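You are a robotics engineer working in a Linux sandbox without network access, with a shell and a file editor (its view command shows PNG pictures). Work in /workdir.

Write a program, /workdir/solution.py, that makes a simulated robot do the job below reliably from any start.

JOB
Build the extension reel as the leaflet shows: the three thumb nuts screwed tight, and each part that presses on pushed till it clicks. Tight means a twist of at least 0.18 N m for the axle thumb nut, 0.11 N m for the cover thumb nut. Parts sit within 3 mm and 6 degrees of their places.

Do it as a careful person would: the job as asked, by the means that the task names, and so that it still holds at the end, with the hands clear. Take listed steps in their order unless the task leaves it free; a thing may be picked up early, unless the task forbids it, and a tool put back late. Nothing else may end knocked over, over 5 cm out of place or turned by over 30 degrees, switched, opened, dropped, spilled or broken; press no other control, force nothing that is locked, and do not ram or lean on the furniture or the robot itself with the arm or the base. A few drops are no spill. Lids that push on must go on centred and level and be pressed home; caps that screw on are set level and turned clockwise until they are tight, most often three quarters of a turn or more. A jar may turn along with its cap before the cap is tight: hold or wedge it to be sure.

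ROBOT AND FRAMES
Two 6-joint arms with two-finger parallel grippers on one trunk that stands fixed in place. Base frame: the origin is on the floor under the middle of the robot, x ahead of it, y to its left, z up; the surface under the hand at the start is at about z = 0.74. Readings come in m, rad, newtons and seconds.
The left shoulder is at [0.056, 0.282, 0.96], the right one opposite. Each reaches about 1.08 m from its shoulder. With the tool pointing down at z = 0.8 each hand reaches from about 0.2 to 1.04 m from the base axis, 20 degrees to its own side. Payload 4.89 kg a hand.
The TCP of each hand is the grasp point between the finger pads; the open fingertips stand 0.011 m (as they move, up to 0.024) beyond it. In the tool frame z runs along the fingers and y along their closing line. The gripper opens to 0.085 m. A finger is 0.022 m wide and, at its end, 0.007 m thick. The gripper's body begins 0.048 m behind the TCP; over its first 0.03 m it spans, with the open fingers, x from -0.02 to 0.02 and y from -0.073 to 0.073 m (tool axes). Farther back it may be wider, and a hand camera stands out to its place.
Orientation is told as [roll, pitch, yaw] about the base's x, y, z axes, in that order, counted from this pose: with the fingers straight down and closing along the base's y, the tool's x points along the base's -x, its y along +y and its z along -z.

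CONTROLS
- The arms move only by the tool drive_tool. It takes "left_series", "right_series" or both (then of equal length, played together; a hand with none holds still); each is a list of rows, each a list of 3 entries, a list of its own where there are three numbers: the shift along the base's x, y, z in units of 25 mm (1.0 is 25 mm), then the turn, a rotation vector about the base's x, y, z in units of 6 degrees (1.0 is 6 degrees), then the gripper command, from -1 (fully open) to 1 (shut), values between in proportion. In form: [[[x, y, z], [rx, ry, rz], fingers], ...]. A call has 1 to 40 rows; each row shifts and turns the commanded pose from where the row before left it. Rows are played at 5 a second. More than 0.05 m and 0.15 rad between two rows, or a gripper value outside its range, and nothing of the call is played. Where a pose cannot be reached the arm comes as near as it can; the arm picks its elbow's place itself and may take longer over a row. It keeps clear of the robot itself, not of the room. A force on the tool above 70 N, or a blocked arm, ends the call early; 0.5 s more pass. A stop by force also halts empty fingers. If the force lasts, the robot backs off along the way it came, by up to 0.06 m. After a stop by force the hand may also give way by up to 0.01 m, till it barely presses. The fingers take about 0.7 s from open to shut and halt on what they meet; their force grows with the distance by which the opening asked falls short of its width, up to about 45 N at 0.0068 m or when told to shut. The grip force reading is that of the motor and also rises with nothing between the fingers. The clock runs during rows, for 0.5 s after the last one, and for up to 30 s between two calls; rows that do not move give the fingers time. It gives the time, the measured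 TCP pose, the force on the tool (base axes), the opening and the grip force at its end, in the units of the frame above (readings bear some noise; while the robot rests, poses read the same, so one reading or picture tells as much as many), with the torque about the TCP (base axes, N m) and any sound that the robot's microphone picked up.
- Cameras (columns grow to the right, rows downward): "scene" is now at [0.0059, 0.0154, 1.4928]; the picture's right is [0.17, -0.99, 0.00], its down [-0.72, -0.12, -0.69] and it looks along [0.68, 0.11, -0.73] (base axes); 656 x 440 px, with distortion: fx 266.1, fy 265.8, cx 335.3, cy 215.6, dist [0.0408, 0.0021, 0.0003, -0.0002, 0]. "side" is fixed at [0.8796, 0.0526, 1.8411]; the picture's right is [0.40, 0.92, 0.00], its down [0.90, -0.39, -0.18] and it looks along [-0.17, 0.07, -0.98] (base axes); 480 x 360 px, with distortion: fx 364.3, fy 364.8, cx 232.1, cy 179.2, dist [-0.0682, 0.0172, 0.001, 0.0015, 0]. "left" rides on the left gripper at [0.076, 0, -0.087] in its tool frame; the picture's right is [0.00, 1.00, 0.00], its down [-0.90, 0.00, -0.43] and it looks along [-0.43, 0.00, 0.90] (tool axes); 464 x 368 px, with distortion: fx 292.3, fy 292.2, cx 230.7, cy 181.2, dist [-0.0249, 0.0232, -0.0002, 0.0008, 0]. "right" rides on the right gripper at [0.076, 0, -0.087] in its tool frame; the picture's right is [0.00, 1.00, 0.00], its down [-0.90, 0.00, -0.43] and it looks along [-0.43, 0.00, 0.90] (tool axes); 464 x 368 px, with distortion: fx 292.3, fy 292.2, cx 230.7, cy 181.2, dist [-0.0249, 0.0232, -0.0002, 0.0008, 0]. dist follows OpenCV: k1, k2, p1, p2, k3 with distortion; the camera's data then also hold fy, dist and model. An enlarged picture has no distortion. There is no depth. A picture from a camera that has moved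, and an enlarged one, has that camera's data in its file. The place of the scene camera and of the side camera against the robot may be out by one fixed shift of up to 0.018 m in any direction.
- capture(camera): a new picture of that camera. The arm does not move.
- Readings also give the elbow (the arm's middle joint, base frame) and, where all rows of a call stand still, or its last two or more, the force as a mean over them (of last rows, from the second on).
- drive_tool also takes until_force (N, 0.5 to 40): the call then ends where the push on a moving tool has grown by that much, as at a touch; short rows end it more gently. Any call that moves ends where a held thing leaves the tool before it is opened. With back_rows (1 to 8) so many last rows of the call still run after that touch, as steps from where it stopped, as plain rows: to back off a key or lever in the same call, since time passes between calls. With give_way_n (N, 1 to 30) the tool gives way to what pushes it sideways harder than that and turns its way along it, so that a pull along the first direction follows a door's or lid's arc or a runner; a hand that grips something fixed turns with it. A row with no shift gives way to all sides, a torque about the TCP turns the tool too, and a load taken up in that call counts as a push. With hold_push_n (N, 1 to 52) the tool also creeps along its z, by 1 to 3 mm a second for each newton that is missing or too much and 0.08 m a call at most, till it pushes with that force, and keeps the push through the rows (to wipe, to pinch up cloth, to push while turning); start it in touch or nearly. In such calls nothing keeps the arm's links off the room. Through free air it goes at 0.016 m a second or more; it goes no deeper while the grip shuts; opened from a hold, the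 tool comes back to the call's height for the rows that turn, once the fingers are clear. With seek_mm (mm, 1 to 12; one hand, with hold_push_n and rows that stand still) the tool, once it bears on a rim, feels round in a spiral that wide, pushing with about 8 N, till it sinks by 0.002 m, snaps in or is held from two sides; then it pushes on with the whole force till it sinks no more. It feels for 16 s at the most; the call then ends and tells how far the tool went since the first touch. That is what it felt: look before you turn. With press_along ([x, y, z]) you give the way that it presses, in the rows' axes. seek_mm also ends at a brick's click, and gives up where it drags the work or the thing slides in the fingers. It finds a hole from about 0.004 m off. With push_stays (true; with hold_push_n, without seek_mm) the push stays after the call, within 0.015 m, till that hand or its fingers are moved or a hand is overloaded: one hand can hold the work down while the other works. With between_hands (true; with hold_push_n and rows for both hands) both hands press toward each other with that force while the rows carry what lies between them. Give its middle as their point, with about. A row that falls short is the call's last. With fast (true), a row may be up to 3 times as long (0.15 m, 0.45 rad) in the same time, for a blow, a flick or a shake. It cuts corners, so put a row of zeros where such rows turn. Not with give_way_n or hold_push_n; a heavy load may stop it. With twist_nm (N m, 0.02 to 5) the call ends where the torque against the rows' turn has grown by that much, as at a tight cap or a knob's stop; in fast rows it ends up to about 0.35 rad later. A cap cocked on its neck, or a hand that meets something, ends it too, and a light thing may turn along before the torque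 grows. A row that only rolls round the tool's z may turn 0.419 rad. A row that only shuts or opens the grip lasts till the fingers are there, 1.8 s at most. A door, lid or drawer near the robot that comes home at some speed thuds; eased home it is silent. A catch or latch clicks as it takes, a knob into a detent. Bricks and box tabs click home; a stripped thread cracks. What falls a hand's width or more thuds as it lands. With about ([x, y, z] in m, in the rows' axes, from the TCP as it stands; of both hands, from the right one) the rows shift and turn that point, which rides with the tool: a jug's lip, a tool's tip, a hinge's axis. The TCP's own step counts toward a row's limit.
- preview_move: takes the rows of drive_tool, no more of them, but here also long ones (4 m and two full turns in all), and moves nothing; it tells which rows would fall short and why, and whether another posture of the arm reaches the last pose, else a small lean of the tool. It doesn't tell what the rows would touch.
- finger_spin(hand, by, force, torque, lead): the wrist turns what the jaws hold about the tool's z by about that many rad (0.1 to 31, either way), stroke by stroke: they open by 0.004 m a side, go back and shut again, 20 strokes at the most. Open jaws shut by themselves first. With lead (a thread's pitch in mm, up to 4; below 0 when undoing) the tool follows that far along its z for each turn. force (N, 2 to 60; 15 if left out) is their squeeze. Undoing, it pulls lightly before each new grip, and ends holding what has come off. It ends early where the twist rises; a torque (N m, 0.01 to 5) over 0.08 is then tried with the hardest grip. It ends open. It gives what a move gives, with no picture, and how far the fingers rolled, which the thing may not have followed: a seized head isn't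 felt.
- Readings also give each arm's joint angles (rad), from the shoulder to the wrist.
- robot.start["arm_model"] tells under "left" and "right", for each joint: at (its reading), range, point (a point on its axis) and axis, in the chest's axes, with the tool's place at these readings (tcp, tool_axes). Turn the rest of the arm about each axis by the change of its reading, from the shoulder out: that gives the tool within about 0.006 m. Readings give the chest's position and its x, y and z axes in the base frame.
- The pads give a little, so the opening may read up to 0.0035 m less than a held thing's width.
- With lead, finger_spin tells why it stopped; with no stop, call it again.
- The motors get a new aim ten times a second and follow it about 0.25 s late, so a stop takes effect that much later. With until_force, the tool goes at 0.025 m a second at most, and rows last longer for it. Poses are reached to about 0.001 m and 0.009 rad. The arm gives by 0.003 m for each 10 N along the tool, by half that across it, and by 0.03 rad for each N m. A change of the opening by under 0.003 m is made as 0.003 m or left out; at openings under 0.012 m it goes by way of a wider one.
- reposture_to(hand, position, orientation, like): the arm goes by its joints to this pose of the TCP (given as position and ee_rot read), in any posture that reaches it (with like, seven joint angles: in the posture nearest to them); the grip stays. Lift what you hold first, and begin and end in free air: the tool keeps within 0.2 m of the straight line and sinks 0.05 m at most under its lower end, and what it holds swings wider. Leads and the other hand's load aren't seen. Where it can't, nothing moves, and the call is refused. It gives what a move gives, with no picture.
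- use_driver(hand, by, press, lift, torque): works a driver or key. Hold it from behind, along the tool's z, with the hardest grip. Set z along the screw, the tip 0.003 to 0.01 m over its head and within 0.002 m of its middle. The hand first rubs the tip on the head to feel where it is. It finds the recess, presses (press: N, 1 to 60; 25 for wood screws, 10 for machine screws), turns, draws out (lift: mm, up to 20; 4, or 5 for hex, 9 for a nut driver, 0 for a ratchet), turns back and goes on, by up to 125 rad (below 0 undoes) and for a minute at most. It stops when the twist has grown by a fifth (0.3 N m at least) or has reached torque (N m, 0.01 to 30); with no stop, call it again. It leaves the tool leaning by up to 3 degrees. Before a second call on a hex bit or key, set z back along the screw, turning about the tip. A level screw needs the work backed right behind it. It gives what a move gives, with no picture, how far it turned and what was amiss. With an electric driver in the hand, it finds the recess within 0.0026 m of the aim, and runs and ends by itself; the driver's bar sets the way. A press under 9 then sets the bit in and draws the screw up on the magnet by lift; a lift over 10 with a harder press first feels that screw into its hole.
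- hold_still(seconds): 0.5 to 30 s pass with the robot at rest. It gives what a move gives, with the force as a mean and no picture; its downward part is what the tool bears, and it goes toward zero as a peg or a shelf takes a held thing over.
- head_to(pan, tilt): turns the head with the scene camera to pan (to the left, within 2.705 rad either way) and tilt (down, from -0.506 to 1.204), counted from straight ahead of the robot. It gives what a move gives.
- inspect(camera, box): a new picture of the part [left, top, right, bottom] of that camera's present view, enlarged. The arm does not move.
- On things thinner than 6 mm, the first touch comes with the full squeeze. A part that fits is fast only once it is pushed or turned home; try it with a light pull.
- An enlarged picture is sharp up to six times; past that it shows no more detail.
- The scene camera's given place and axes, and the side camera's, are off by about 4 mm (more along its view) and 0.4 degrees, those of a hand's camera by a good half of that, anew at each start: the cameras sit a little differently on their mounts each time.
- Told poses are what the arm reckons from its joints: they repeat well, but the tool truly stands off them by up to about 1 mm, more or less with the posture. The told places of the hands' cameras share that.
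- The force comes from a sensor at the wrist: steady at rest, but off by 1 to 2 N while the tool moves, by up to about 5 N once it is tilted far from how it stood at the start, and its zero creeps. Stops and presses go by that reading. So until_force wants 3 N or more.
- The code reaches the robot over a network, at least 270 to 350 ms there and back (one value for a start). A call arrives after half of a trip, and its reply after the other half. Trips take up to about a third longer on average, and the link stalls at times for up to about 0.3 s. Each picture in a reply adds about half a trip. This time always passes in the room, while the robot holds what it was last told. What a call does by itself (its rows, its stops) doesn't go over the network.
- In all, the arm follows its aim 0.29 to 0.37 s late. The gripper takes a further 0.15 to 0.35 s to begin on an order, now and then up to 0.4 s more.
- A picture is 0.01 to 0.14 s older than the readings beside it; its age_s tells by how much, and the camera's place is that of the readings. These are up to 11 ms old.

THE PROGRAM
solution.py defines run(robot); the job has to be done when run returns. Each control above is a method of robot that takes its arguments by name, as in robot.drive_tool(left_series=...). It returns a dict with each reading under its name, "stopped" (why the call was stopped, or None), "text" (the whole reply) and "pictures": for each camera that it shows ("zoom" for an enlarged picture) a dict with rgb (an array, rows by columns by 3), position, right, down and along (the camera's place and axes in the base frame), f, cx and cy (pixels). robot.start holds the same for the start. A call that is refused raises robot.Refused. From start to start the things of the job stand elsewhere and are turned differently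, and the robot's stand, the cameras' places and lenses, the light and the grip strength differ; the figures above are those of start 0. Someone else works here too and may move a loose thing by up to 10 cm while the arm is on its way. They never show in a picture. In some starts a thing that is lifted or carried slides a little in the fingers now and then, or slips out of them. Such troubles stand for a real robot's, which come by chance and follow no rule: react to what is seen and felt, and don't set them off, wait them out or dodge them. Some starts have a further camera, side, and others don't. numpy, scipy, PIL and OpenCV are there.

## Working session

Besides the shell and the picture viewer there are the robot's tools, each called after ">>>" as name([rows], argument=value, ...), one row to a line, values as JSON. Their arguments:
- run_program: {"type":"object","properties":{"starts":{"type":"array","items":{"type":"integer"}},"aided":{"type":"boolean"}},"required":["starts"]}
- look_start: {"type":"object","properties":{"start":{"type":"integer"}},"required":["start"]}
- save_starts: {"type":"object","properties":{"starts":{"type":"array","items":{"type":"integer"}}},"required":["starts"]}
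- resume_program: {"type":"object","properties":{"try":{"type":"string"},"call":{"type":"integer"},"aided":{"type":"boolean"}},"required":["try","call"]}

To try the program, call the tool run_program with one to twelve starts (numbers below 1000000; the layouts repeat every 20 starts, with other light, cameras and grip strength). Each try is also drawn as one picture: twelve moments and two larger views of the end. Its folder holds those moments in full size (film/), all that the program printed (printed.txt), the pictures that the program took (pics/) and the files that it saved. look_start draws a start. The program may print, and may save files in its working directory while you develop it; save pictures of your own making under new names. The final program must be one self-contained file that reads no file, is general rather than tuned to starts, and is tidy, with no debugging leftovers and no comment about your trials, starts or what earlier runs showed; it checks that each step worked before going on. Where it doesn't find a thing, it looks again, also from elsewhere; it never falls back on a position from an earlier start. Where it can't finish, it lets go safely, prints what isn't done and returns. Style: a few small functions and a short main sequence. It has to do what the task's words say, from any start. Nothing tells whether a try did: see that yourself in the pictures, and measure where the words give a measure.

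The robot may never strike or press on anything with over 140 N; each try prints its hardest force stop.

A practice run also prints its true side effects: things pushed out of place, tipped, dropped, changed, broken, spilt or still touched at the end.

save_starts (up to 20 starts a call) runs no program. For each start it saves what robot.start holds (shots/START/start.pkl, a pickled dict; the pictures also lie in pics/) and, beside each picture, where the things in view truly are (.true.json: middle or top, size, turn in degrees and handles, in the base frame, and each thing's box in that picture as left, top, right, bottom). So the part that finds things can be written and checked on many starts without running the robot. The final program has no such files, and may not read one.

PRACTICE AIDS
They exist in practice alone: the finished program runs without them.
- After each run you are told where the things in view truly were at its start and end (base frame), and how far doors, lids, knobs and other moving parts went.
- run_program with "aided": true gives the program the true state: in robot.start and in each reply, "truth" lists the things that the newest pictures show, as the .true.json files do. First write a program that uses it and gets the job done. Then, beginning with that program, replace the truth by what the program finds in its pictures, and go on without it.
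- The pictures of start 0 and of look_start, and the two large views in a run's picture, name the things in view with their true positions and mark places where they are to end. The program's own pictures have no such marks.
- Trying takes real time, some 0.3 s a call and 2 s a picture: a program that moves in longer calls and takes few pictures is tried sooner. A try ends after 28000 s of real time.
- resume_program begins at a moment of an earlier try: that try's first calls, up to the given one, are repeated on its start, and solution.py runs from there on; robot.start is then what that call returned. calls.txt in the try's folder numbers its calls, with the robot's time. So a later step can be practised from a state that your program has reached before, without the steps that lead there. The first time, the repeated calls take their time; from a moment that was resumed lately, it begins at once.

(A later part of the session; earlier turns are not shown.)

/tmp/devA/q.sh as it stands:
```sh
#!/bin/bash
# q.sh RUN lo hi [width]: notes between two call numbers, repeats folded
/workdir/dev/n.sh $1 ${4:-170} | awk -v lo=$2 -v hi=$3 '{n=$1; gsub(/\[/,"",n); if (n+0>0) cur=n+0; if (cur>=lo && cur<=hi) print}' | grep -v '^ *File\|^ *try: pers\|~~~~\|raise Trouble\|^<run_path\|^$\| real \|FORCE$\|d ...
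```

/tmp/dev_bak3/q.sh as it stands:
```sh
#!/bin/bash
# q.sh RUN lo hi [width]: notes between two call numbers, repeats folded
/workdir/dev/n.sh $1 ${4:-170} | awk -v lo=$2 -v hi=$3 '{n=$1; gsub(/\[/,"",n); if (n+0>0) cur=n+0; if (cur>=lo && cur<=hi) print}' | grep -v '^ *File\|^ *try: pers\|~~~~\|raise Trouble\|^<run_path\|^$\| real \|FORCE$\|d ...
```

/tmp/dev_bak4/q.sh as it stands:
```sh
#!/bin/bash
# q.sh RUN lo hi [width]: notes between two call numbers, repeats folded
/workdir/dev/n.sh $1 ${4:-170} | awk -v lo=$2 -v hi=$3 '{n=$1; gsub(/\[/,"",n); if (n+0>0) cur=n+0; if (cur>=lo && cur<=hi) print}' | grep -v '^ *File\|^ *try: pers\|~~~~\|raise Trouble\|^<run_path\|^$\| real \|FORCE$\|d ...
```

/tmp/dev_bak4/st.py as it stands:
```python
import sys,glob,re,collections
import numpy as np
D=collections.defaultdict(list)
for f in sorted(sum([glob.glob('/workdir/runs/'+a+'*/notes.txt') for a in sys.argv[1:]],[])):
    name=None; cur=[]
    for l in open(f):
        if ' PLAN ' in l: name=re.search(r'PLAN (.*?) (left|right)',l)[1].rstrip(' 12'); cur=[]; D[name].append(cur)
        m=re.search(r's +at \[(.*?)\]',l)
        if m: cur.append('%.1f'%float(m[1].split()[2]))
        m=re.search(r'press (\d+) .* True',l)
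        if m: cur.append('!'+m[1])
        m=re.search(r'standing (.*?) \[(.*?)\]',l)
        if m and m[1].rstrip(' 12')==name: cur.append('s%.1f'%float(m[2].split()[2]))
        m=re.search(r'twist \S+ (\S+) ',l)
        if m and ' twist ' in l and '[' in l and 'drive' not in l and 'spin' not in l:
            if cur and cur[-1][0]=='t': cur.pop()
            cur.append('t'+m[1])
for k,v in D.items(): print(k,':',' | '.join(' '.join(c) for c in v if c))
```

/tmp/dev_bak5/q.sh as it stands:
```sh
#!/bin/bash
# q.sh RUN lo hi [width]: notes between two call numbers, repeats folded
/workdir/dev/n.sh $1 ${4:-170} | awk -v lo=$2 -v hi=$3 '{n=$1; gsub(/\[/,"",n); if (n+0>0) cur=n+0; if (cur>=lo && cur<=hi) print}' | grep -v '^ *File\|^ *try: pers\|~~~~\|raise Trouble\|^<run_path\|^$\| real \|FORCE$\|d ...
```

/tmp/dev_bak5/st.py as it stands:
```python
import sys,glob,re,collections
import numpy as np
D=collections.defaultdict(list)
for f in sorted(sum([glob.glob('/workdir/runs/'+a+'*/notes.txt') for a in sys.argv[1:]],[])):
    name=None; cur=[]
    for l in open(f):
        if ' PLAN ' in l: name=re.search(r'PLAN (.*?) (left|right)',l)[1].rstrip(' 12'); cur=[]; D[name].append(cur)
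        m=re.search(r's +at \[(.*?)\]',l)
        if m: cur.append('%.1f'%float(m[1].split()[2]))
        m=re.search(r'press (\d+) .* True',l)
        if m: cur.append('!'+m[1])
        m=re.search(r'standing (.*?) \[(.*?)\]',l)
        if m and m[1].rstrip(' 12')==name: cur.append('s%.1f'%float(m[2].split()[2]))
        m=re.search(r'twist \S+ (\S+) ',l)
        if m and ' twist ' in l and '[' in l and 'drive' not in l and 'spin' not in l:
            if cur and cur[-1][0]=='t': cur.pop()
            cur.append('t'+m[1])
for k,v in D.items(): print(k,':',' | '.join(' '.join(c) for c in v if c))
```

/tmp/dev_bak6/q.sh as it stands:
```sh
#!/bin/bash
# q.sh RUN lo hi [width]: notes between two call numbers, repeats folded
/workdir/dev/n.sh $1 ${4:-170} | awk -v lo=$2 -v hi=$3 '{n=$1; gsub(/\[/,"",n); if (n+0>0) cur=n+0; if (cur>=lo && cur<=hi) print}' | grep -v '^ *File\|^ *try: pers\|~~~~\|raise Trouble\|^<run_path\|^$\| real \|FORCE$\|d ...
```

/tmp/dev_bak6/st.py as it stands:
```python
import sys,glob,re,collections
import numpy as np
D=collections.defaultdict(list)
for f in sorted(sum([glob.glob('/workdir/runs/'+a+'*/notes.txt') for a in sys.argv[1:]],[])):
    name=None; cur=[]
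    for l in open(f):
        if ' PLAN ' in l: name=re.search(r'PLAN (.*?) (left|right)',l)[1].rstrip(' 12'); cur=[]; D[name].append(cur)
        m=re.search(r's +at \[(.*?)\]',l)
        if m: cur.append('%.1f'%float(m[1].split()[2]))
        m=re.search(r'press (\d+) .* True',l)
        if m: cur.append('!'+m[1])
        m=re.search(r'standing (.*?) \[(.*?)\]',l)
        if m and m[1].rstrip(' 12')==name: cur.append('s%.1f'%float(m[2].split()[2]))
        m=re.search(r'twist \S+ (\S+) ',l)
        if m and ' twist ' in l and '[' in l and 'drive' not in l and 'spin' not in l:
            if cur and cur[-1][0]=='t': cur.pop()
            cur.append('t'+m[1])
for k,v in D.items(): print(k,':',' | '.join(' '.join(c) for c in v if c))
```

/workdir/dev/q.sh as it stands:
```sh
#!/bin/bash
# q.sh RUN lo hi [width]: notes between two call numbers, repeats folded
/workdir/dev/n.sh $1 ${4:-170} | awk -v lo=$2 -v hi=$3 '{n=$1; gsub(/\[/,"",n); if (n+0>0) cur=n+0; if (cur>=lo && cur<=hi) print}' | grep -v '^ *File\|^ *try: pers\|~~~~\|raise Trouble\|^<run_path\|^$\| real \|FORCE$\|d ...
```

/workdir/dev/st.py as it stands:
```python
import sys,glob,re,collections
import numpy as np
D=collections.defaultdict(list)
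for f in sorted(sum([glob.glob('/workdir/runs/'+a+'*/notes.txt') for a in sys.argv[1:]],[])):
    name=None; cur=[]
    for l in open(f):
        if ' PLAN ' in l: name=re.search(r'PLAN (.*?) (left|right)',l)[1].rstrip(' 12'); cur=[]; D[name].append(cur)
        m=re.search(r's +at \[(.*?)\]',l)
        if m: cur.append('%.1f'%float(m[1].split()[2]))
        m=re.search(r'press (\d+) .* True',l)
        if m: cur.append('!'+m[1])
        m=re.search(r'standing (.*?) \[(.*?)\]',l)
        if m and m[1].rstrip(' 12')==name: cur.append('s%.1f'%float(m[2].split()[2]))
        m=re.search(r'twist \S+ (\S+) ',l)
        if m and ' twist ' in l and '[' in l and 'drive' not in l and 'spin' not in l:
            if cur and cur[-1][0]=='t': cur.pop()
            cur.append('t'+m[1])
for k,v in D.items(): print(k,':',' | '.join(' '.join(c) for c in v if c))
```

>>> run_program(starts=[102,104,105,106,107,108,109,111,113,114,115,116])

```text
start 102: the program ran to its end; ended at 2135 s after 686 calls; force stops 0; side effects: none; picture: runs/029_start102/film.png
truly, at the start (base frame, m): bearing bush middle [0.707, 0.353, 0.753], turned 19.0 degrees; reel drum middle [0.762, 0.135, 0.781], turned -169.0 degrees; axle washer middle [0.733, 0.287, 0.761], turned -90.0 degrees; drum cover middle [0.738, -0.295, 0.763], turned -90.0 degrees; axle thumb nut middle [0.62, 0.056, 0.759], turned -109.0 degrees; lead guide middle [0.876, 0.292, 0.746], turned 163.0 degrees; cover thumb nut middle [0.632, -0.429, 0.764], turned -118.0 degrees; cover thumb nut middle [0.809, -0.441, 0.764], turned 36.0 degrees; thermal cutout middle [0.69, -0.486, 0.748], turned 5.0 degrees; reset button middle [0.676, -0.413, 0.758], turned 112.0 degrees; socket module middle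 [0.802, 0.28, 0.766], turned 4.0 degrees; crank grip middle [0.632, -0.499, 0.75], turned -174.0 degrees; carrying handle middle [0.588, -0.39, 0.772], turned -90.0 degrees; reel shell middle [0.703, -0.07, 0.778], turned -90.0 degrees; reel parts board middle [0.698, -0.07, 0.755], turned -90.0 degrees
truly, at the end (base frame, m): bearing bush middle [0.693, -0.065, 0.774], turned -67.0 degrees; reel drum middle [0.694, -0.066, 0.793], turned -85.0 degrees; axle washer middle [0.693, -0.065, 0.789], turned -114.0 degrees; drum cover middle [0.693, -0.065, 0.817], turned -85.0 degrees; axle thumb nut middle [0.692, -0.065, 0.797], turned -106.0 degrees; lead guide middle [0.588, -0.073, 0.779], turned -85.0 degrees; cover thumb nut middle [0.638, -0.07, 0.823], turned -74.0 degrees; cover thumb nut middle [0.749, -0.061, 0.823], turned 80.0 degrees; thermal cutout middle [0.687, 0.0, 0.826], turned -86.0 degrees; reset button middle [0.687, 0.0, 0.84], turned 158.0 degrees; socket module middle [0.693, -0.065, 0.825], turned -85.0 degrees; crank grip middle [0.699, -0.135, 0.827], turned 8.0 degrees; carrying handle middle [0.816, -0.055, 0.779], turned 95.0 degrees

start 104: the program ran to its end; ended at 2508 s after 830 calls; force stops 0; side effects: none; picture: runs/029_start104/film.png
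truly, at the start (base frame, m): bearing bush middle [0.889, 0.462, 0.753], turned 82.0 degrees; reel drum middle [0.639, 0.27, 0.781], turned 160.0 degrees; axle washer middle [0.783, 0.387, 0.761], turned -90.0 degrees; drum cover middle [0.802, -0.176, 0.763], turned 94.0 degrees; axle thumb nut middle [0.697, 0.446, 0.747], turned -125.0 degrees; lead guide middle [0.916, 0.281, 0.746], turned -14.0 degrees; cover thumb nut middle [0.754, -0.421, 0.752], turned -63.0 degrees; cover thumb nut middle [0.943, -0.25, 0.752], turned 94.0 degrees; thermal cutout middle [0.947, -0.317, 0.748], turned 42.0 degrees; reset button middle [0.627, -0.087, 0.758], turned -46.0 degrees; socket module middle [0.624, 0.428, 0.766], turned -7.0 degrees; crank grip middle [0.677, -0.343, 0.763], turned 25.0 degrees; carrying handle middle [0.623, -0.187, 0.762], turned -177.0 degrees; reel shell middle [0.753, 0.03, 0.778], turned -90.0 degrees; reel parts board middle [0.748, 0.03, 0.755], turned -90.0 degrees
truly, at the end (base frame, m): bearing bush middle [0.742, 0.034, 0.774], turned 22.0 degrees; reel drum middle [0.743, 0.035, 0.793], turned 98.0 degrees; axle washer middle [0.742, 0.035, 0.789], turned -100.0 degrees; drum cover middle [0.742, 0.034, 0.817], turned -82.0 degrees; axle thumb nut middle [0.742, 0.035, 0.797], turned 67.0 degrees; lead guide middle [0.638, 0.02, 0.779], turned -82.0 degrees; cover thumb nut middle [0.687, 0.027, 0.823], turned -22.0 degrees; cover thumb nut middle [0.798, 0.042, 0.823], turned 130.0 degrees; thermal cutout middle [0.732, 0.1, 0.826], turned 98.0 degrees; reset button middle [0.732, 0.1, 0.84], turned -37.0 degrees; socket module middle [0.742, 0.034, 0.825], turned -82.0 degrees; crank grip middle [0.752, -0.035, 0.827],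 turned -9.0 degrees; carrying handle middle [0.864, 0.053, 0.779], turned -82.0 degrees

start 105: the program ran to its end; ended at 2190 s after 735 calls; force stops 0; side effects: none; picture: runs/029_start105/film.png
truly, at the start (base frame, m): bearing bush middle [0.487, 0.124, 0.761], turned 38.0 degrees; reel drum middle [0.693, 0.2, 0.781], turned -90.0 degrees; axle washer middle [0.683, 0.337, 0.761], turned -90.0 degrees; drum cover middle [0.688, -0.245, 0.763], turned -90.0 degrees; axle thumb nut middle [0.49, 0.237, 0.754], turned -80.0 degrees; lead guide middle [0.809, 0.377, 0.754], turned -83.0 degrees; cover thumb nut middle [0.615, -0.449, 0.752], turned -58.0 degrees; cover thumb nut middle [0.816, -0.301, 0.752], turned 2.0 degrees; thermal cutout middle [0.752, -0.456, 0.748], turned 113.0 degrees; reset button middle [0.502, -0.357, 0.758], turned -9.0 degrees; socket module middle [0.655, 0.4, 0.761], turned -167.0 degrees; crank grip middle [0.824, -0.337, 0.75], turned -17.0 degrees; carrying handle middle [0.521, -0.443, 0.75], turned -1.0 degrees; reel shell middle [0.653, -0.02, 0.778], turned -90.0 degrees; reel parts board middle [0.648, -0.02, 0.755], turned -90.0 degrees; reel leaflet middle [0.923, -0.011, 0.873], turned -89.0 degrees
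truly, at the end (base frame, m): bearing bush middle [0.643, -0.018, 0.774], turned 16.0 degrees; reel drum middle [0.643, -0.019, 0.793], turned -89.0 degrees; axle washer middle [0.644, -0.018, 0.789], turned -134.0 degrees; drum cover middle [0.643, -0.018, 0.817], turned -89.0 degrees; axle thumb nut middle [0.643, -0.017, 0.797], turned -78.0 degrees; lead guide middle [0.539, -0.016, 0.779], turned -90.0 degrees; cover thumb nut middle [0.587, -0.02, 0.823], turned -12.0 degrees; cover thumb nut middle [0.699, -0.017, 0.823], turned 67.0 degrees; thermal cutout middle [0.642, 0.048, 0.826], turned -90.0 degrees; reset button middle [0.642, 0.048, 0.84], turned 37.0 degrees; socket module middle [0.643, -0.018, 0.825], turned -89.0 degrees; crank grip middle [0.644, -0.088, 0.827], turned -38.0 degrees; carrying handle middle [0.767, -0.019, 0.779], turned 89.0 degrees

start 106: the program ran to its end; ended at 2369 s after 818 calls; force stops 0; side effects: none; picture: runs/029_start106/film.png
truly, at the start (base frame, m): bearing bush middle [0.669, 0.186, 0.765], turned 131.0 degrees; reel drum middle [0.843, 0.25, 0.781], turned -90.0 degrees; axle washer middle [0.833, 0.387, 0.761], turned -90.0 degrees; drum cover middle [0.838, -0.195, 0.763], turned -90.0 degrees; axle thumb nut middle [0.739, 0.449, 0.747], turned -36.0 degrees; lead guide middle [0.848, 0.443, 0.753], turned 36.0 degrees; cover thumb nut middle [0.651, -0.294, 0.764], turned -139.0 degrees; cover thumb nut middle [0.993, -0.239, 0.752], turned -106.0 degrees; thermal cutout middle [0.802, -0.4, 0.748], turned 95.0 degrees; reset button middle [0.701, -0.415, 0.746], turned 117.0 degrees; socket module middle [0.67, 0.46, 0.76], turned 68.0 degrees; crank grip middle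 [0.734, -0.317, 0.763], turned 47.0 degrees; carrying handle middle [0.688, -0.29, 0.772], turned -90.0 degrees; reel shell middle [0.803, 0.03, 0.778], turned -90.0 degrees; reel parts board middle [0.798, 0.03, 0.755], turned -90.0 degrees
truly, at the end (base frame, m): bearing bush middle [0.793, 0.029, 0.774], turned 122.0 degrees; reel drum middle [0.794, 0.03, 0.793], turned -92.0 degrees; axle washer middle [0.793, 0.03, 0.789], turned -127.0 degrees; drum cover middle [0.794, 0.03, 0.817], turned -92.0 degrees; axle thumb nut middle [0.793, 0.03, 0.797], turned -156.0 degrees; lead guide middle [0.689, 0.035, 0.779], turned -93.0 degrees; cover thumb nut middle [0.738, 0.032, 0.823], turned -102.0 degrees; cover thumb nut middle [0.85, 0.028, 0.823], turned -79.0 degrees; thermal cutout middle [0.795, 0.096, 0.826], turned -92.0 degrees; reset button middle [0.795, 0.096, 0.84], turned 177.0 degrees; socket module middle [0.793, 0.03, 0.826], turned -91.0 degrees; crank grip middle [0.792, -0.04, 0.827], turned 106.0 degrees; carrying handle middle [0.917, 0.023, 0.779], turned -93.0 degrees

start 107: the program ran to its end; ended at 2119 s after 714 calls; force stops 0; side effects: none; picture: runs/029_start107/film.png
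truly, at the start (base frame, m): bearing bush middle [0.802, 0.5, 0.753], turned 26.0 degrees; reel drum middle [0.743, 0.3, 0.781], turned -90.0 degrees; axle washer middle [0.733, 0.437, 0.761], turned -90.0 degrees; drum cover middle [0.738, -0.145, 0.763], turned -90.0 degrees; axle thumb nut middle [0.573, 0.5, 0.747], turned -31.0 degrees; lead guide middle [0.628, 0.271, 0.758], turned 159.0 degrees; cover thumb nut middle [0.56, -0.106, 0.764], turned -157.0 degrees; cover thumb nut middle [0.553, -0.152, 0.764], turned -148.0 degrees; thermal cutout middle [0.615, -0.191, 0.76], turned 138.0 degrees; reset button middle [0.876, -0.304, 0.746], turned 118.0 degrees; socket module middle [0.589, 0.405, 0.766], turned 12.0 degrees; crank grip middle [0.68, -0.35, 0.75], turned -108.0 degrees; carrying handle middle [0.558, -0.29, 0.762], turned 150.0 degrees; reel shell middle [0.703, 0.08, 0.778], turned -90.0 degrees; reel parts board middle [0.698, 0.08, 0.755], turned -90.0 degrees; reel leaflet middle [0.977, 0.116, 0.873], turned -88.0 degrees
truly, at the end (base frame, m): bearing bush middle [0.693, 0.072, 0.774], turned -68.0 degrees; reel drum middle [0.694, 0.072, 0.793], turned -89.0 degrees; axle washer middle [0.693, 0.073, 0.789], turned -124.0 degrees; drum cover middle [0.694, 0.073, 0.817], turned -88.0 degrees; axle thumb nut middle [0.693, 0.073, 0.797], turned -136.0 degrees; lead guide middle [0.589, 0.07, 0.779], turned -89.0 degrees; cover thumb nut middle [0.638, 0.071, 0.823], turned -133.0 degrees; cover thumb nut middle [0.75, 0.074, 0.823], turned -128.0 degrees; thermal cutout middle [0.691, 0.139, 0.826], turned 92.0 degrees; reset button middle [0.691, 0.139, 0.84], turned 144.0 degrees; socket module middle [0.694, 0.073, 0.825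], turned -88.0 degrees; crank grip middle [0.696, 0.003, 0.827], turned -5.0 degrees; carrying handle middle [0.817, 0.076, 0.779], turned 91.0 degrees

start 108: the program ran to its end; ended at 2288 s after 797 calls; force stops 0; side effects: none; picture: runs/029_start108/film.png
truly, at the start (base frame, m): bearing bush middle [0.63, 0.269, 0.765], turned -150.0 degrees; reel drum middle [0.793, 0.15, 0.781], turned -90.0 degrees; axle washer middle [0.783, 0.287, 0.761], turned -90.0 degrees; drum cover middle [0.788, -0.295, 0.763], turned -90.0 degrees; axle thumb nut middle [0.61, 0.337, 0.754], turned -169.0 degrees; lead guide middle [0.801, 0.356, 0.746], turned 48.0 degrees; cover thumb nut middle [0.603, -0.266, 0.764], turned 102.0 degrees; cover thumb nut middle [0.861, -0.492, 0.75], turned -179.0 degrees; thermal cutout middle [0.676, -0.501, 0.748], turned -47.0 degrees; reset button middle [0.888, -0.41, 0.758], turned 105.0 degrees; socket module middle [0.645, 0.14, 0.766], turned -170.0 degrees; crank grip middle [0.717, -0.502, 0.75], turned -162.0 degrees; carrying handle middle [0.616, -0.362, 0.762], turned -141.0 degrees; reel shell middle [0.753, -0.07, 0.778], turned -90.0 degrees; reel parts board middle [0.748, -0.07, 0.755], turned -90.0 degrees
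truly, at the end (base frame, m): bearing bush middle [0.744, -0.072, 0.774], turned -169.0 degrees; reel drum middle [0.745, -0.072, 0.793], turned -96.0 degrees; axle washer middle [0.744, -0.071, 0.789], turned -128.0 degrees; drum cover middle [0.744, -0.071, 0.817], turned -95.0 degrees; axle thumb nut middle [0.744, -0.071, 0.797], turned 70.0 degrees; lead guide middle [0.64, -0.061, 0.779], turned -95.0 degrees; cover thumb nut middle [0.689, -0.066, 0.823], turned 131.0 degrees; cover thumb nut middle [0.8, -0.077, 0.823], turned 49.0 degrees; thermal cutout middle [0.75, -0.006, 0.826], turned -96.0 degrees; reset button middle [0.75, -0.006, 0.84], turned 137.0 degrees; socket module middle [0.744, -0.071, 0.825], turned -95.0 degrees; crank grip middle [0.738, -0.141, 0.827], turned 52.0 degrees; carrying handle middle [0.867, -0.083, 0.779], turned 85.0 degrees

start 109: the program ran to its end; ended at 2058 s after 684 calls; force stops 0; side effects: none; picture: runs/029_start109/film.png
truly, at the start (base frame, m): bearing bush middle [0.869, 0.249, 0.759], turned 6.0 degrees; reel drum middle [0.743, 0.2, 0.781], turned -90.0 degrees; axle washer middle [0.733, 0.337, 0.761], turned -90.0 degrees; drum cover middle [0.738, -0.245, 0.763], turned -90.0 degrees; axle thumb nut middle [0.57, 0.142, 0.759], turned 131.0 degrees; lead guide middle [0.882, 0.365, 0.746], turned -154.0 degrees; cover thumb nut middle [0.562, -0.193, 0.764], turned -166.0 degrees; cover thumb nut middle [0.588, -0.23, 0.764], turned -90.0 degrees; thermal cutout middle [0.619, -0.348, 0.76], turned 30.0 degrees; reset button middle [0.603, -0.188, 0.758], turned 49.0 degrees; socket module middle [0.635, 0.412, 0.76], turned 32.0 degrees; crank grip middle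 [0.87, -0.439, 0.75], turned -106.0 degrees; carrying handle middle [0.752, -0.456, 0.75], turned -160.0 degrees; reel shell middle [0.703, -0.02, 0.778], turned -90.0 degrees; reel parts board middle [0.698, -0.02, 0.755], turned -90.0 degrees
truly, at the end (base frame, m): bearing bush middle [0.692, -0.011, 0.774], turned 45.0 degrees; reel drum middle [0.692, -0.012, 0.793], turned -82.0 degrees; axle washer middle [0.692, -0.011, 0.789], turned -111.0 degrees; drum cover middle [0.692, -0.012, 0.817], turned -82.0 degrees; axle thumb nut middle [0.691, -0.011, 0.797], turned 120.0 degrees; lead guide middle [0.588, -0.027, 0.779], turned -83.0 degrees; cover thumb nut middle [0.748, -0.004, 0.823], turned -133.0 degrees; cover thumb nut middle [0.637, -0.019, 0.823], turned -68.0 degrees; thermal cutout middle [0.683, 0.054, 0.826], turned -83.0 degrees; reset button middle [0.683, 0.054, 0.84], turned 56.0 degrees; socket module middle [0.692, -0.012, 0.825], turned -82.0 degrees; crank grip middle [0.701, -0.081, 0.827], turned -51.0 degrees; carrying handle middle [0.814, 0.007, 0.779], turned 98.0 degrees

start 111: the program ran to its end; ended at 2272 s after 774 calls; force stops 0; side effects: none; picture: runs/029_start111/film.png
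truly, at the start (base frame, m): bearing bush middle [0.735, 0.446, 0.76], turned 52.0 degrees; reel drum middle [0.743, 0.25, 0.781], turned -90.0 degrees; axle washer middle [0.733, 0.387, 0.761], turned -90.0 degrees; drum cover middle [0.738, -0.195, 0.763], turned -90.0 degrees; axle thumb nut middle [0.621, 0.308, 0.759], turned 155.0 degrees; lead guide middle [0.642, 0.429, 0.758], turned -132.0 degrees; cover thumb nut middle [0.554, -0.13, 0.764], turned 116.0 degrees; cover thumb nut middle [0.618, -0.274, 0.764], turned 67.0 degrees; thermal cutout middle [0.89, -0.208, 0.748], turned 169.0 degrees; reset button middle [0.702, -0.363, 0.758], turned -4.0 degrees; socket module middle [0.554, 0.232, 0.766], turned 2.0 degrees; crank grip middle [0.689, -0.415, 0.75], turned -179.0 degrees; carrying handle middle [0.594, -0.346, 0.762], turned 21.0 degrees; reel shell middle [0.703, 0.03, 0.778], turned -90.0 degrees; reel parts board middle [0.698, 0.03, 0.755], turned -90.0 degrees
truly, at the end (base frame, m): bearing bush middle [0.694, 0.029, 0.774], turned 112.0 degrees; reel drum middle [0.695, 0.029, 0.793], turned -96.0 degrees; axle washer middle [0.694, 0.03, 0.789], turned -123.0 degrees; drum cover middle [0.695, 0.03, 0.817], turned -96.0 degrees; axle thumb nut middle [0.694, 0.029, 0.797], turned 129.0 degrees; lead guide middle [0.59, 0.04, 0.779], turned -96.0 degrees; cover thumb nut middle [0.751, 0.023, 0.823], turned 135.0 degrees; cover thumb nut middle [0.639, 0.035, 0.823], turned 104.0 degrees; thermal cutout middle [0.702, 0.095, 0.826], turned -96.0 degrees; reset button middle [0.702, 0.095, 0.84], turned 49.0 degrees; socket module middle [0.695, 0.03, 0.825], turned -96.0 degrees; crank grip middle [0.688, -0.04, 0.827],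 turned -166.0 degrees; carrying handle middle [0.817, 0.017, 0.779], turned 84.0 degrees

start 113: the program ran to its end; ended at 2164 s after 719 calls; force stops 0; side effects: none; picture: runs/029_start113/film.png
truly, at the start (base frame, m): bearing bush middle [0.924, 0.361, 0.753], turned -167.0 degrees; reel drum middle [0.793, 0.2, 0.781], turned -90.0 degrees; axle washer middle [0.783, 0.337, 0.761], turned -90.0 degrees; drum cover middle [0.788, -0.245, 0.763], turned -90.0 degrees; axle thumb nut middle [0.814, 0.4, 0.747], turned 11.0 degrees; lead guide middle [0.599, 0.249, 0.758], turned -170.0 degrees; cover thumb nut middle [0.92, -0.319, 0.752], turned -119.0 degrees; cover thumb nut middle [0.6, -0.237, 0.764], turned -76.0 degrees; thermal cutout middle [0.601, -0.381, 0.76], turned -143.0 degrees; reset button middle [0.712, -0.497, 0.746], turned 140.0 degrees; socket module middle [0.619, 0.175, 0.766], turned -113.0 degrees; crank grip middle [0.658, -0.171, 0.763], turned 121.0 degrees; carrying handle middle [0.774, -0.373, 0.762], turned -172.0 degrees; reel shell middle [0.753, -0.02, 0.778], turned -90.0 degrees; reel parts board middle [0.748, -0.02, 0.755], turned -90.0 degrees; reel leaflet middle [1.02, 0.017, 0.873], turned -90.0 degrees
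truly, at the end (base frame, m): bearing bush middle [0.745, -0.026, 0.774], turned 167.0 degrees; reel drum middle [0.745, -0.026, 0.793], turned -85.0 degrees; axle washer middle [0.745, -0.027, 0.789], turned -103.0 degrees; drum cover middle [0.746, -0.025, 0.817], turned -84.0 degrees; axle thumb nut middle [0.745, -0.027, 0.797], turned -95.0 degrees; lead guide middle [0.641, -0.035, 0.779], turned -85.0 degrees; cover thumb nut middle [0.801, -0.021, 0.823], turned -90.0 degrees; cover thumb nut middle [0.69, -0.031, 0.823], turned -43.0 degrees; thermal cutout middle [0.739, 0.04, 0.826], turned 96.0 degrees; reset button middle [0.739, 0.04, 0.84], turned -159.0 degrees; socket module middle [0.746, -0.025, 0.825], turned -85.0 degrees; crank grip middle [0.753, -0.095, 0.827], turned -170.0 degrees; carrying handle middle [0.868, -0.017, 0.779], turned -85.0 degrees

start 114: the program ran to its end; ended at 2168 s after 736 calls; force stops 0; side effects: none; picture: runs/029_start114/film.png
truly, at the start (base frame, m): bearing bush middle [0.606, 0.171, 0.765], turned -157.0 degrees; reel drum middle [0.743, 0.25, 0.781], turned -90.0 degrees; axle washer middle [0.733, 0.387, 0.761], turned -90.0 degrees; drum cover middle [0.738, -0.195, 0.763], turned -90.0 degrees; axle thumb nut middle [0.65, 0.413, 0.759], turned -100.0 degrees; lead guide middle [0.86, 0.314, 0.753], turned -141.0 degrees; cover thumb nut middle [0.555, -0.124, 0.764], turned 57.0 degrees; cover thumb nut middle [0.705, -0.392, 0.752], turned -21.0 degrees; thermal cutout middle [0.658, -0.403, 0.748], turned 116.0 degrees; reset button middle [0.669, -0.449, 0.746], turned 124.0 degrees; socket module middle [0.563, 0.439, 0.764], turned -15.0 degrees; crank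 grip middle [0.81, -0.424, 0.75], turned -95.0 degrees; carrying handle middle [0.572, -0.345, 0.762], turned -12.0 degrees; reel shell middle [0.703, 0.03, 0.778], turned -90.0 degrees; reel parts board middle [0.698, 0.03, 0.755], turned -90.0 degrees; reel leaflet middle [0.973, 0.03, 0.873], turned -90.0 degrees
truly, at the end (base frame, m): bearing bush middle [0.693, 0.031, 0.774], turned -180.0 degrees; reel drum middle [0.693, 0.031, 0.793], turned -100.0 degrees; axle washer middle [0.693, 0.032, 0.789], turned -132.0 degrees; drum cover middle [0.694, 0.032, 0.817], turned -100.0 degrees; axle thumb nut middle [0.693, 0.032, 0.797], turned -146.0 degrees; lead guide middle [0.59, 0.051, 0.779], turned -100.0 degrees; cover thumb nut middle [0.638, 0.041, 0.823], turned 88.0 degrees; cover thumb nut middle [0.749, 0.022, 0.823], turned 76.0 degrees; thermal cutout middle [0.706, 0.097, 0.826], turned -100.0 degrees; reset button middle [0.706, 0.097, 0.84], turned 161.0 degrees; socket module middle [0.694, 0.032, 0.825], turned -100.0 degrees; crank grip middle [0.681, -0.037, 0.827], turned 122.0 degrees; carrying handle middle [0.815, 0.009, 0.779], turned 79.0 degrees

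start 115: the program ran to its end; ended at 2489 s after 837 calls; force stops 0; side effects: none; picture: runs/029_start115/film.png
truly, at the start (base frame, m): bearing bush middle [0.701, 0.41, 0.753], turned -97.0 degrees; reel drum middle [0.843, 0.2, 0.781], turned -90.0 degrees; axle washer middle [0.833, 0.337, 0.761], turned -90.0 degrees; drum cover middle [0.838, -0.245, 0.763], turned -90.0 degrees; axle thumb nut middle [0.847, 0.396, 0.747], turned 63.0 degrees; lead guide middle [0.903, 0.388, 0.754], turned 178.0 degrees; cover thumb nut middle [0.958, -0.286, 0.752], turned 81.0 degrees; cover thumb nut middle [0.884, -0.441, 0.752], turned 89.0 degrees; thermal cutout middle [0.801, -0.458, 0.748], turned 15.0 degrees; reset button middle [0.747, -0.462, 0.747], turned 178.0 degrees; socket module middle [0.66, 0.164, 0.766], turned 39.0 degrees; crank grip middle [0.976, -0.376, 0.75], turned 0.0 degrees; carrying handle middle [0.669, -0.272, 0.762], turned -19.0 degrees; reel shell middle [0.803, -0.02, 0.778], turned -90.0 degrees; reel parts board middle [0.798, -0.02, 0.755], turned -90.0 degrees
truly, at the end (base frame, m): bearing bush middle [0.793, -0.027, 0.774], turned -173.0 degrees; reel drum middle [0.794, -0.027, 0.793], turned -94.0 degrees; axle washer middle [0.792, -0.027, 0.789], turned -104.0 degrees; drum cover middle [0.794, -0.027, 0.817], turned -94.0 degrees; axle thumb nut middle [0.793, -0.027, 0.797], turned -50.0 degrees; lead guide middle [0.688, -0.021, 0.779], turned -92.0 degrees; cover thumb nut middle [0.85, -0.031, 0.823], turned 116.0 degrees; cover thumb nut middle [0.738, -0.023, 0.823], turned -176.0 degrees; thermal cutout middle [0.799, 0.039, 0.826], turned -94.0 degrees; reset button middle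 [0.799, 0.039, 0.84], turned -159.0 degrees; socket module middle [0.794, -0.027, 0.825], turned -94.0 degrees; crank grip middle [0.789, -0.097, 0.827], turned -171.0 degrees; carrying handle middle [0.916, -0.034, 0.779], turned 87.0 degrees

start 116: the program ran to its end; ended at 2377 s after 802 calls; force stops 0; side effects: none; picture: runs/029_start116/film.png
truly, at the start (base frame, m): bearing bush middle [0.77, 0.442, 0.761], turned -157.0 degrees; reel drum middle [0.693, 0.25, 0.781], turned -90.0 degrees; axle washer middle [0.683, 0.387, 0.761], turned -90.0 degrees; drum cover middle [0.688, -0.195, 0.763], turned -90.0 degrees; axle thumb nut middle [0.491, 0.338, 0.755], turned -119.0 degrees; lead guide middle [0.613, 0.411, 0.758], turned 39.0 degrees; cover thumb nut middle [0.538, -0.12, 0.764], turned -90.0 degrees; cover thumb nut middle [0.555, -0.204, 0.764], turned -102.0 degrees; thermal cutout middle [0.506, -0.134, 0.76], turned -97.0 degrees; reset button middle [0.853, -0.248, 0.746], turned -29.0 degrees; socket module middle [0.536, 0.172, 0.766], turned 79.0 degrees; crank grip middle [0.798, -0.411, 0.75], turned -32.0 degrees; carrying handle middle [0.503, -0.279, 0.762], turned 95.0 degrees; reel shell middle [0.653, 0.03, 0.778], turned -90.0 degrees; reel parts board middle [0.648, 0.03, 0.755], turned -90.0 degrees
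truly, at the end (base frame, m): bearing bush middle [0.644, 0.035, 0.774], turned 92.0 degrees; reel drum middle [0.644, 0.035, 0.793], turned -91.0 degrees; axle washer middle [0.644, 0.036, 0.789], turned -138.0 degrees; drum cover middle [0.644, 0.035, 0.817], turned -91.0 degrees; axle thumb nut middle [0.643, 0.035, 0.797], turned 84.0 degrees; lead guide middle [0.539, 0.039, 0.779], turned -92.0 degrees; cover thumb nut middle [0.7, 0.034, 0.823], turned -67.0 degrees; cover thumb nut middle [0.588, 0.035, 0.823], turned -69.0 degrees; thermal cutout middle [0.645, 0.101, 0.826], turned -92.0 degrees; reset button middle [0.645, 0.101, 0.84], turned 28.0 degrees; socket module middle [0.644, 0.035, 0.825], turned -91.0 degrees; crank grip middle [0.643, -0.035, 0.827], turned -140.0 degrees; carrying handle middle [0.767, 0.031, 0.779], turned 88.0 degrees
```

```bash
cd /workdir/dev; python3 st.py 029; grep -H "TROUBLE\|FAILED\|SHORT\|TIGHT\|DETOUR\|SOUND\|thud\|crack" ../runs/029_*/notes.txt | sed 's/.*_start//; s/\/notes.txt//' | cut -c1-230; grep -h "END" ../runs/029_*/notes.txt
```

```text
bearing bush : -0.1 s0.1 | 0.1 s-0.0 | 0.2 s0.1 | 0.2 s0.0 | 0.1 s0.0 | 0.6 s0.1 | 0.4 s0.1 | 0.4 s0.1 | 0.2 s0.0 | -0.1 s-0.0 | 0.1 s0.1 | 1.0 s0.2
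reel drum : 0.0 s0.1 | -0.6 s0.2 | 22.4 0.2 s0.1 | -0.7 s0.2 | 0.1 s0.1 | -0.3 s0.2 | 0.1 s0.2 | -0.3 s0.2 | -0.8 s0.1 | 0.2 s0.3 | 21.9 -0.1 s0.0 | -0.2 s0.1
axle washer : 1.8 1.7 s0.4 | 3.0 2.8 s0.9 | 1.8 1.7 s0.6 | 2.6 2.5 s0.4 | 1.5 s0.2 | 14.7 1.9 1.8 s0.3 | 1.9 1.7 s0.2 | 1.2 s0.2 | 2.3 2.2 s0.4 | 1.2 s0.1 | 1.5 s0.5 | 1.8 1.7 s0.0
axle thumb nut : 12.6 6.9 s7.7 t0.37 s0.3 | 7.4 s7.7 t0.33 s0.0 | 8.0 s7.5 t0.32 s0.0 | 8.0 s7.4 t0.31 s0.1 | 7.7 s7.8 t0.33 s0.2 | 7.6 s7.3 t0.34 s0.0 | 8.3 s7.6 t0.39 s-0.0 | 7.5 s7.6 t0.38 s0.1 | 7.9 s7.5 t0.38 s0.1 | 8.3 s7.3 t0.36 s-0.3 | 7.8 s7.5 t0.32 s-0.1 | 7.9 s7.3 t0.32 s0.2
carrying handle : 1.9 !28 0.1 s-0.2 s-0.2 | 1.1 !22 0.0 s-0.1 s-0.1 | 1.4 !22 -0.1 s0.1 s0.1 | 1.6 !28 0.0 s0.2 s0.2 | 0.6 !28 -1.0 s0.0 s0.0 | -0.0 !28 -1.8 s-0.2 s-0.2 | 0.1 !28 -1.1 s0.1 s0.1 | 0.7 !22 -0.7 s0.1 s0.1 | 1.8 !28 0.3 s0.2 s0.2 | 0.5 !16 -0.4 s0.1 s0.1 | 0.4 !22 -1.4 s-0.1 s-0.1 | 13.8 0.1 !16 -1.1 s-0.1 s-0.1
lead guide : 0.8 !22 -0.5 s-0.0 s-0.0 | 13.6 1.4 !22 0.2 s-0.1 s-0.1 | 0.7 !28 -0.5 s-0.2 s-0.2 | 1.9 !28 0.4 s-0.1 s-0.1 | 2.0 !28 0.7 s-0.1 s-0.1 | 1.2 !22 -0.1 s-0.1 s-0.1 | 0.7 !16 -0.6 s-0.1 s-0.1 | 1.2 !28 -0.3 s-0.0 s-0.0 | 1.4 !28 0.1 s-0.2 s-0.2 | 1.6 !28 0.2 s-0.1 s-0.1 | 1.6 !28 0.5 s-0.2 s-0.2 | 2.2 !22 1.0 s-0.3 s-0.3
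drum cover : -0.7 s-0.0 | -0.6 s-0.1 | -0.3 s0.0 | 20.1 13.9 | 13.4 -1.2 s0.1 | 0.5 s0.4 | -0.7 s-0.0 | 0.1 s0.1 | -0.0 s-0.1 | 0.2 s0.1 | 0.2 s0.2 | 0.2 s0.3 | -0.5 s-0.0
cover thumb nut : 5.0 s5.0 t0.23 s0.6 | 4.6 s5.2 t0.19 s0.2 | 4.7 s4.8 t0.22 s0.1 | 4.6 s5.0 t0.23 s0.1 | 4.7 s4.9 t0.24 s0.0 | 4.6 s5.1 t0.20 s0.3 | 4.6 s5.1 t0.22 s0.4 | 5.3 s5.4 t0.24 s0.3 | 5.4 s5.2 t0.25 s0.5 | 5.0 s5.6 t0.21 s0.8 | 4.8 s5.0 t0.24 s0.1 | 4.7 s5.1 t0.21 s0.5 | 4.7 s5.3 t0.20 s0.4 | 5.3 s5.1 t0.21 s0.3 | 4.8 s4.9 t0.23 s0.4 | 4.6 s4.6 t0.20 s-0.1 | 5.4 s4.8 t0.25 s-0.0 | 4.8 s5.2 t0.20 s0.5 | 5.2 s5.2 t0.19 s0.4 | 4.5 s5.4 t0.23 s0.6 | 4.5 s5.2 t0.21 s0.5 | 5.5 s5.5 t0.19 s0.8 | 5.3 s5.0 t0.23 s0.4 | 4.7 s5.0 t0.20 s0.3
thermal cutout : 0.4 !22 -1.0 s0.2 s0.2 | 1.9 !28 -0.1 s0.1 s0.1 | 1.1 !28 -0.5 s0.1 s0.1 | 0.7 !22 -0.5 s0.1 s0.1 | 0.8 !28 -0.8 s0.3 s0.3 | 0.8 !28 -0.5 s0.3 s0.3 | 1.1 !28 -0.6 s0.3 s0.3 | 0.7 !22 -0.6 s0.1 s0.1 | 0.9 !28 -0.7 s-0.1 s-0.1 | 1.2 !28 -0.3 s0.1 s0.1 | 0.1 !34 -1.3 s0.1 s0.1 | 1.2 !34 -0.4 s0.3 s0.3
reset button : 3.4 !16 -2.8 s0.2 s0.2 | 5.1 0.7 !16 -0.5 s0.1 s0.1 | 1.1 !16 -0.1 s0.1 s0.1 | 4.7 -0.2 !16 -1.4 s0.8 s0.8 | 1.0 !16 -0.3 s0.1 s0.1 | 0.8 !10 -0.7 s0.3 s0.3 | 0.8 s0.2 s0.2 | 1.2 !10 -0.2 s0.2 s0.2 | 5.2 0.6 !16 -0.6 s0.5 s0.5 | 0.6 !16 -0.7 s0.7 s0.7 | 5.4 -0.4 s0.2 s0.2 | 0.7 !10 -1.0 s0.2 s0.2
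crank grip : 1.0 !22 -0.6 s0.6 s0.6 | 17.4 3.0 !28 0.0 s0.2 s0.2 | 14.3 0.5 !22 -0.6 s0.5 s0.5 | 1.1 !22 -0.6 s0.8 s0.8 | 1.8 !28 -0.0 s0.4 s0.4 | 1.9 !22 -0.1 s0.6 s0.6 | 1.0 !16 -0.4 s0.5 s0.5 | 2.4 !28 0.6 s0.5 s0.5 | 1.4 !16 -0.1 s0.5 s0.5 | 1.1 !34 -0.9 s0.6 s0.6 | 1.6 !28 -0.8 s0.5 s0.5 | 1.8 !16 0.1 s0.6 s0.6
socket module : 9.9 !22 0.0 s0.0 s0.0 | 11.5 !34 -2.6 s0.1 s0.1 | 10.9 !34 -0.5 s-0.0 s-0.0 | 9.1 !22 -0.4 s0.3 s0.3 | 9.6 !22 -0.2 s0.1 s0.1 | 10.5 !28 0.0 s0.4 s0.4 | 11.2 !34 -0.0 s0.3 s0.3 | 11.1 !34 -0.1 s-0.1 s-0.1 | 11.0 !34 -0.2 s0.2 s0.2 | 10.7 !28 0.1 s0.0 s0.0 | 11.1 !34 -0.3 s0.2 s0.2 | 10.7 !34 -0.2 s0.1 s0.1
104:234 582s TROUBLE the fingers missed the axle thumb nut
104:244 607s TROUBLE the axle thumb nut is not where it was
104:340 1001s TROUBLE the carrying handle does not sit in the fingers as it should
106:   [242 drive_tool] left joints allow a turn about the tool's z of: [2.967, -2.967] | heard: thud | stopped in row 7 (left hand): the held thing left the tool; the commanded pose is now the measured one
106:242 565s SHORT left [0.79 0.03 0.86] [  69.5  -164.15  -30.11   -5.     -4.69 -131.47]  a turn about the tool's z of: [2.967, -2.967]
106:heard: thud
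106:242 565s TROUBLE the left arm was stopped in row 7 (left hand): the held thing left the tool; the commanded pose is now the measured one
106:437 1156s TROUBLE the drum cover does not go into its place
106:438 1158s TIGHT WAY
106:438 1158s TIGHT WAY
111:139 358s SHORT left [0.69 0.03 0.84] [ -2.73 -20.01 -30.03  14.04 -20.76 -90.43] llow a turn about the tool's z of: [3.142, -2.793]
111:139 358s TROUBLE the left arm was stopped in row 18 (left hand): the held thing left the tool; the commanded pose is now the measured one
113:288 855s TROUBLE the carrying handle does not sit in the fingers as it should
113:667 2037s TROUBLE the socket module is not where it was
114:165 416s SHORT left [0.69 0.03 0.84] [ -27.59 -122.01  -30.75   -5.95   -1.21   70.63] ft joints allow a turn about the tool's z of: [3.142, -2.793]
114:165 416s TROUBLE the left arm was stopped in row 7 (left hand): the held thing left the tool; the commanded pose is now the measured one
115:331 983s SHORT right [ 0.91 -0.04  0.84] [  81.35 -118.84  -60.15  151.39  -41.84  467.28]  turn about the tool's z of: [3.665, -2.443]
115:331 983s TROUBLE the right arm was stopped in row 15 (right hand): the held thing left the tool; the commanded pose is now the measured one
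115:700 2153s TROUBLE something is in the way of the reset button
116:288 820s TROUBLE the carrying handle can be neither gripped nor pushed where it lies
116:288 820s TROUBLE the carrying handle can be neither gripped nor pushed where it lies
116:288 820s TROUBLE the carrying handle can be neither gripped nor pushed where it lies
686 2135s END 0 real 3290.47
830 2507s END 0 real 3610.04
735 2190s END 0 real 3356.51
818 2369s END 0 real 3478.66
714 2118s END 0 real 3136.27
797 2288s END 0 real 3334.80
684 2058s END 0 real 3191.39
774 2272s END 0 real 3385.23
719 2164s END 0 real 3133.60
736 2168s END 0 real 3142.73
837 2489s END 0 real 3401.90
802 2376s END 0 real 3444.40
```

```bash
cd /workdir/dev; ./q.sh 029_start116 280 390 170 | grep -v "pregrasp"; echo; ./q.sh 029_start106 418 475 230
```

```text
282 804s find_again reel drum [0.12 0.49 1.31] 0.55 (0.79 1246.83)
288 820s follow shell [-0.37 -0.07 0.06] 0.01 (0.81 321.50)
288 820s fitted axle thumb nut [-0.15 0.09 0.16] tilt 0.52 (0.72 439.51) True
288 820s standing axle thumb nut [-0.15 0.09 0.16] [-0.27 0.47 -0.27]
288 820s KEPT fitting the axle thumb nut
288 820s TROUBLE the carrying handle can be neither gripped nor pushed where it lies
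292 831s find_again shell [ 0.23 -0.47 -0.95] -0.08 (0.61 377.32)
296 842s find_again reel drum [0.45 0.3 0.59] -0.18 (0.78 1225.57)
318 888s identify drum cover [ 0.68 -0.2 0.75] tilt 0.00 (0.73 649.81) True 10.03
322 902s identify carrying handle [ 0.51 -0.26 0.76] tilt 88.19 (0.58 303.58) True 9.92
322 902s identify thermal cutout [ 0.51 -0.26 0.76] tilt 169.17 (0.46 68.51) True 18.50
322 902s identify crank grip [ 0.51 -0.26 0.76] tilt 86.78 (0.33 60.40) True 16.89
327 923s identify socket module [0.54 0.17 0.75] tilt 0.00 (0.83 480.66) True 13.25
332 940s identify thermal cutout [ 0.51 -0.14 0.75] tilt 90.32 (0.76 282.49) True 7.54
336 952s identify crank grip [ 0.8 -0.42 0.74] tilt 85.93 (0.65 289.98) True 10.33
340 963s identify cover thumb nut 1 [ 0.54 -0.12 0.75] tilt 0.00 (0.82 411.61) True 11.84
344 974s identify cover thumb nut 2 [ 0.56 -0.21 0.75] tilt 0.00 (0.81 398.82) True 11.75
348 984s identify reset button [ 0.86 -0.25 0.74] tilt 0.00 (0.84 194.58) True 6.29
353 1000s identify lead guide [0.61 0.41 0.75] tilt 89.91 (0.67 311.81) True 5.34
358 1017s measure carrying handle right [-0.37 0.04 0.29] tilt 90.26 (0.64 403.63)
358 1017s PLAN carrying handle right lay lay 2.05 lean 112.50 pick 22.24 tips [ 6. 45. 2.]
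363 1032s grip carrying handle 8.90 8.80 41.7 [0.6 0.9 1.2]
366 1040s hold [ 0.03 -0.17 -0.04] [-0.13 0.23 0.24] (0.78 199.99) 8.80
368 1045s set down [-0.08 -0.09 0.64]
376 1058s follow shell [-0.7 0.93 0.33] 0.03 (0.78 942.53)
381 1074s measure carrying handle left [-0.67 -1.64 -7.02] tilt 91.24 (0.79 575.74)
381 1074s PLAN carrying handle left hand over hand over 1.32 lean 90.00 pick 11.24 tips [ 3. 23.5 25. ]
386 1085s grip carrying handle 20.00 20.10 41.6 [-0.3 -0.9 1.9]
389 1091s hold [-0.05 0.97 -0.05] [ 0.33 -0.1 0.04] (0.59 153.45) 20.10
389 1091s handover 2.71 [[ 0. 0.38 -0.92]
 [-0. -0.01 0.04]] [[ 0.98 -0.19 0. ]
 [-0.02 0.03 0.02]]

421 1124s measure drum cover right [ 0.12 -0.26 -0.06] tilt 0.00 (0.84 918.51)
421 1124s PLAN drum cover right seat seat 0.13 lean 0.00 pick 0.00 tips [0. 0. 7.5]
423 1128s pregrasp [ 0.45 -0.09 0.01] (0.76 391.09)
426 1134s grip drum cover 54.20 54.80 31.4 [ 1.3 -0.5 -0.3]
429 1140s SLID [(np.float64(0.33746546128216914), np.float64(90.21365356445312)), (np.float64(0.4165178918410021), np.float64(175.22266845703126))]
429 1140s hold [ 4. -1.09 2.16] [ 0. -11.07 0.14] (0.42 175.22) 54.80
431 1144s SLID [(np.float64(0.42574569174635885), np.float64(175.1941101074219)), (np.float64(0.2401514233737094), np.float64(-0.7060150146484148))]
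431 1144s hold [0.03 0.01 0.02] [-0.11 0.08 -0.07] (0.43 177.90) 54.80
436 1153s at [ 0.55 0.43 20.08] [-2.7 -1.5 -1.4]
 [437 drive_tool] | the right tool went since the first touch: [-0.003, 0.0, -0.0054] | stopped in row 3 (right hand): it sank and bears again, or is held from two sides; the commanded pose is now the measured one
437 1156s at [-1.93 0.54 13.94] [-0.6 -0.5 -0.8]
437 1156s TROUBLE the drum cover does not go into its place
438 1158s TIGHT WAY
449 1184s follow reel drum [ 0.76 -2.68 -0.06] -0.08 (0.84 55.91)
453 1194s measure drum cover left [ -1.59 -3.16 -12.18] tilt 0.00 (0.85 969.35)
453 1194s PLAN drum cover left seat seat 0.12 lean 0.00 pick 0.00 tips [0. 0. 7.5]
455 1197s pregrasp [-0.06 -0.16 0. ] (0.79 460.21)
458 1203s grip drum cover 54.20 54.80 31.1 [-1.3 0.4 0.4]
461 1206s hold [ 0.28 -0.51 -0.01] [ 0.13 -0.25 -0.04] (0.75 482.34) 54.80
463 1210s at [ 0.25 -0.47 13.4 ] [-1.1 0.4 0.3]
 [464 drive_tool] | the left tool went since the first touch: [-0.0003, -0.0022, -0.0142] | stopped in row 3 (left hand): it sank and bears again, or is held from two sides; the commanded pose is now the measured one
464 1215s at [ 0.03 -2.4 -1.2 ] [-0.4 -0.6 1. ]
466 1219s KEPT drum cover in
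472 1227s follow drum cover [-0.18 -2.39 -0.37] 0.62 (0.84 1979.36)
472 1227s fitted drum cover [-0.05 -0. 0.05] tilt 0.26 (0.83 996.74) True
472 1227s standing drum cover [-0.05 -0. 0.05] [ 0.04 -0.21 -0.02]
472 1227s KEPT fitting the drum cover
```

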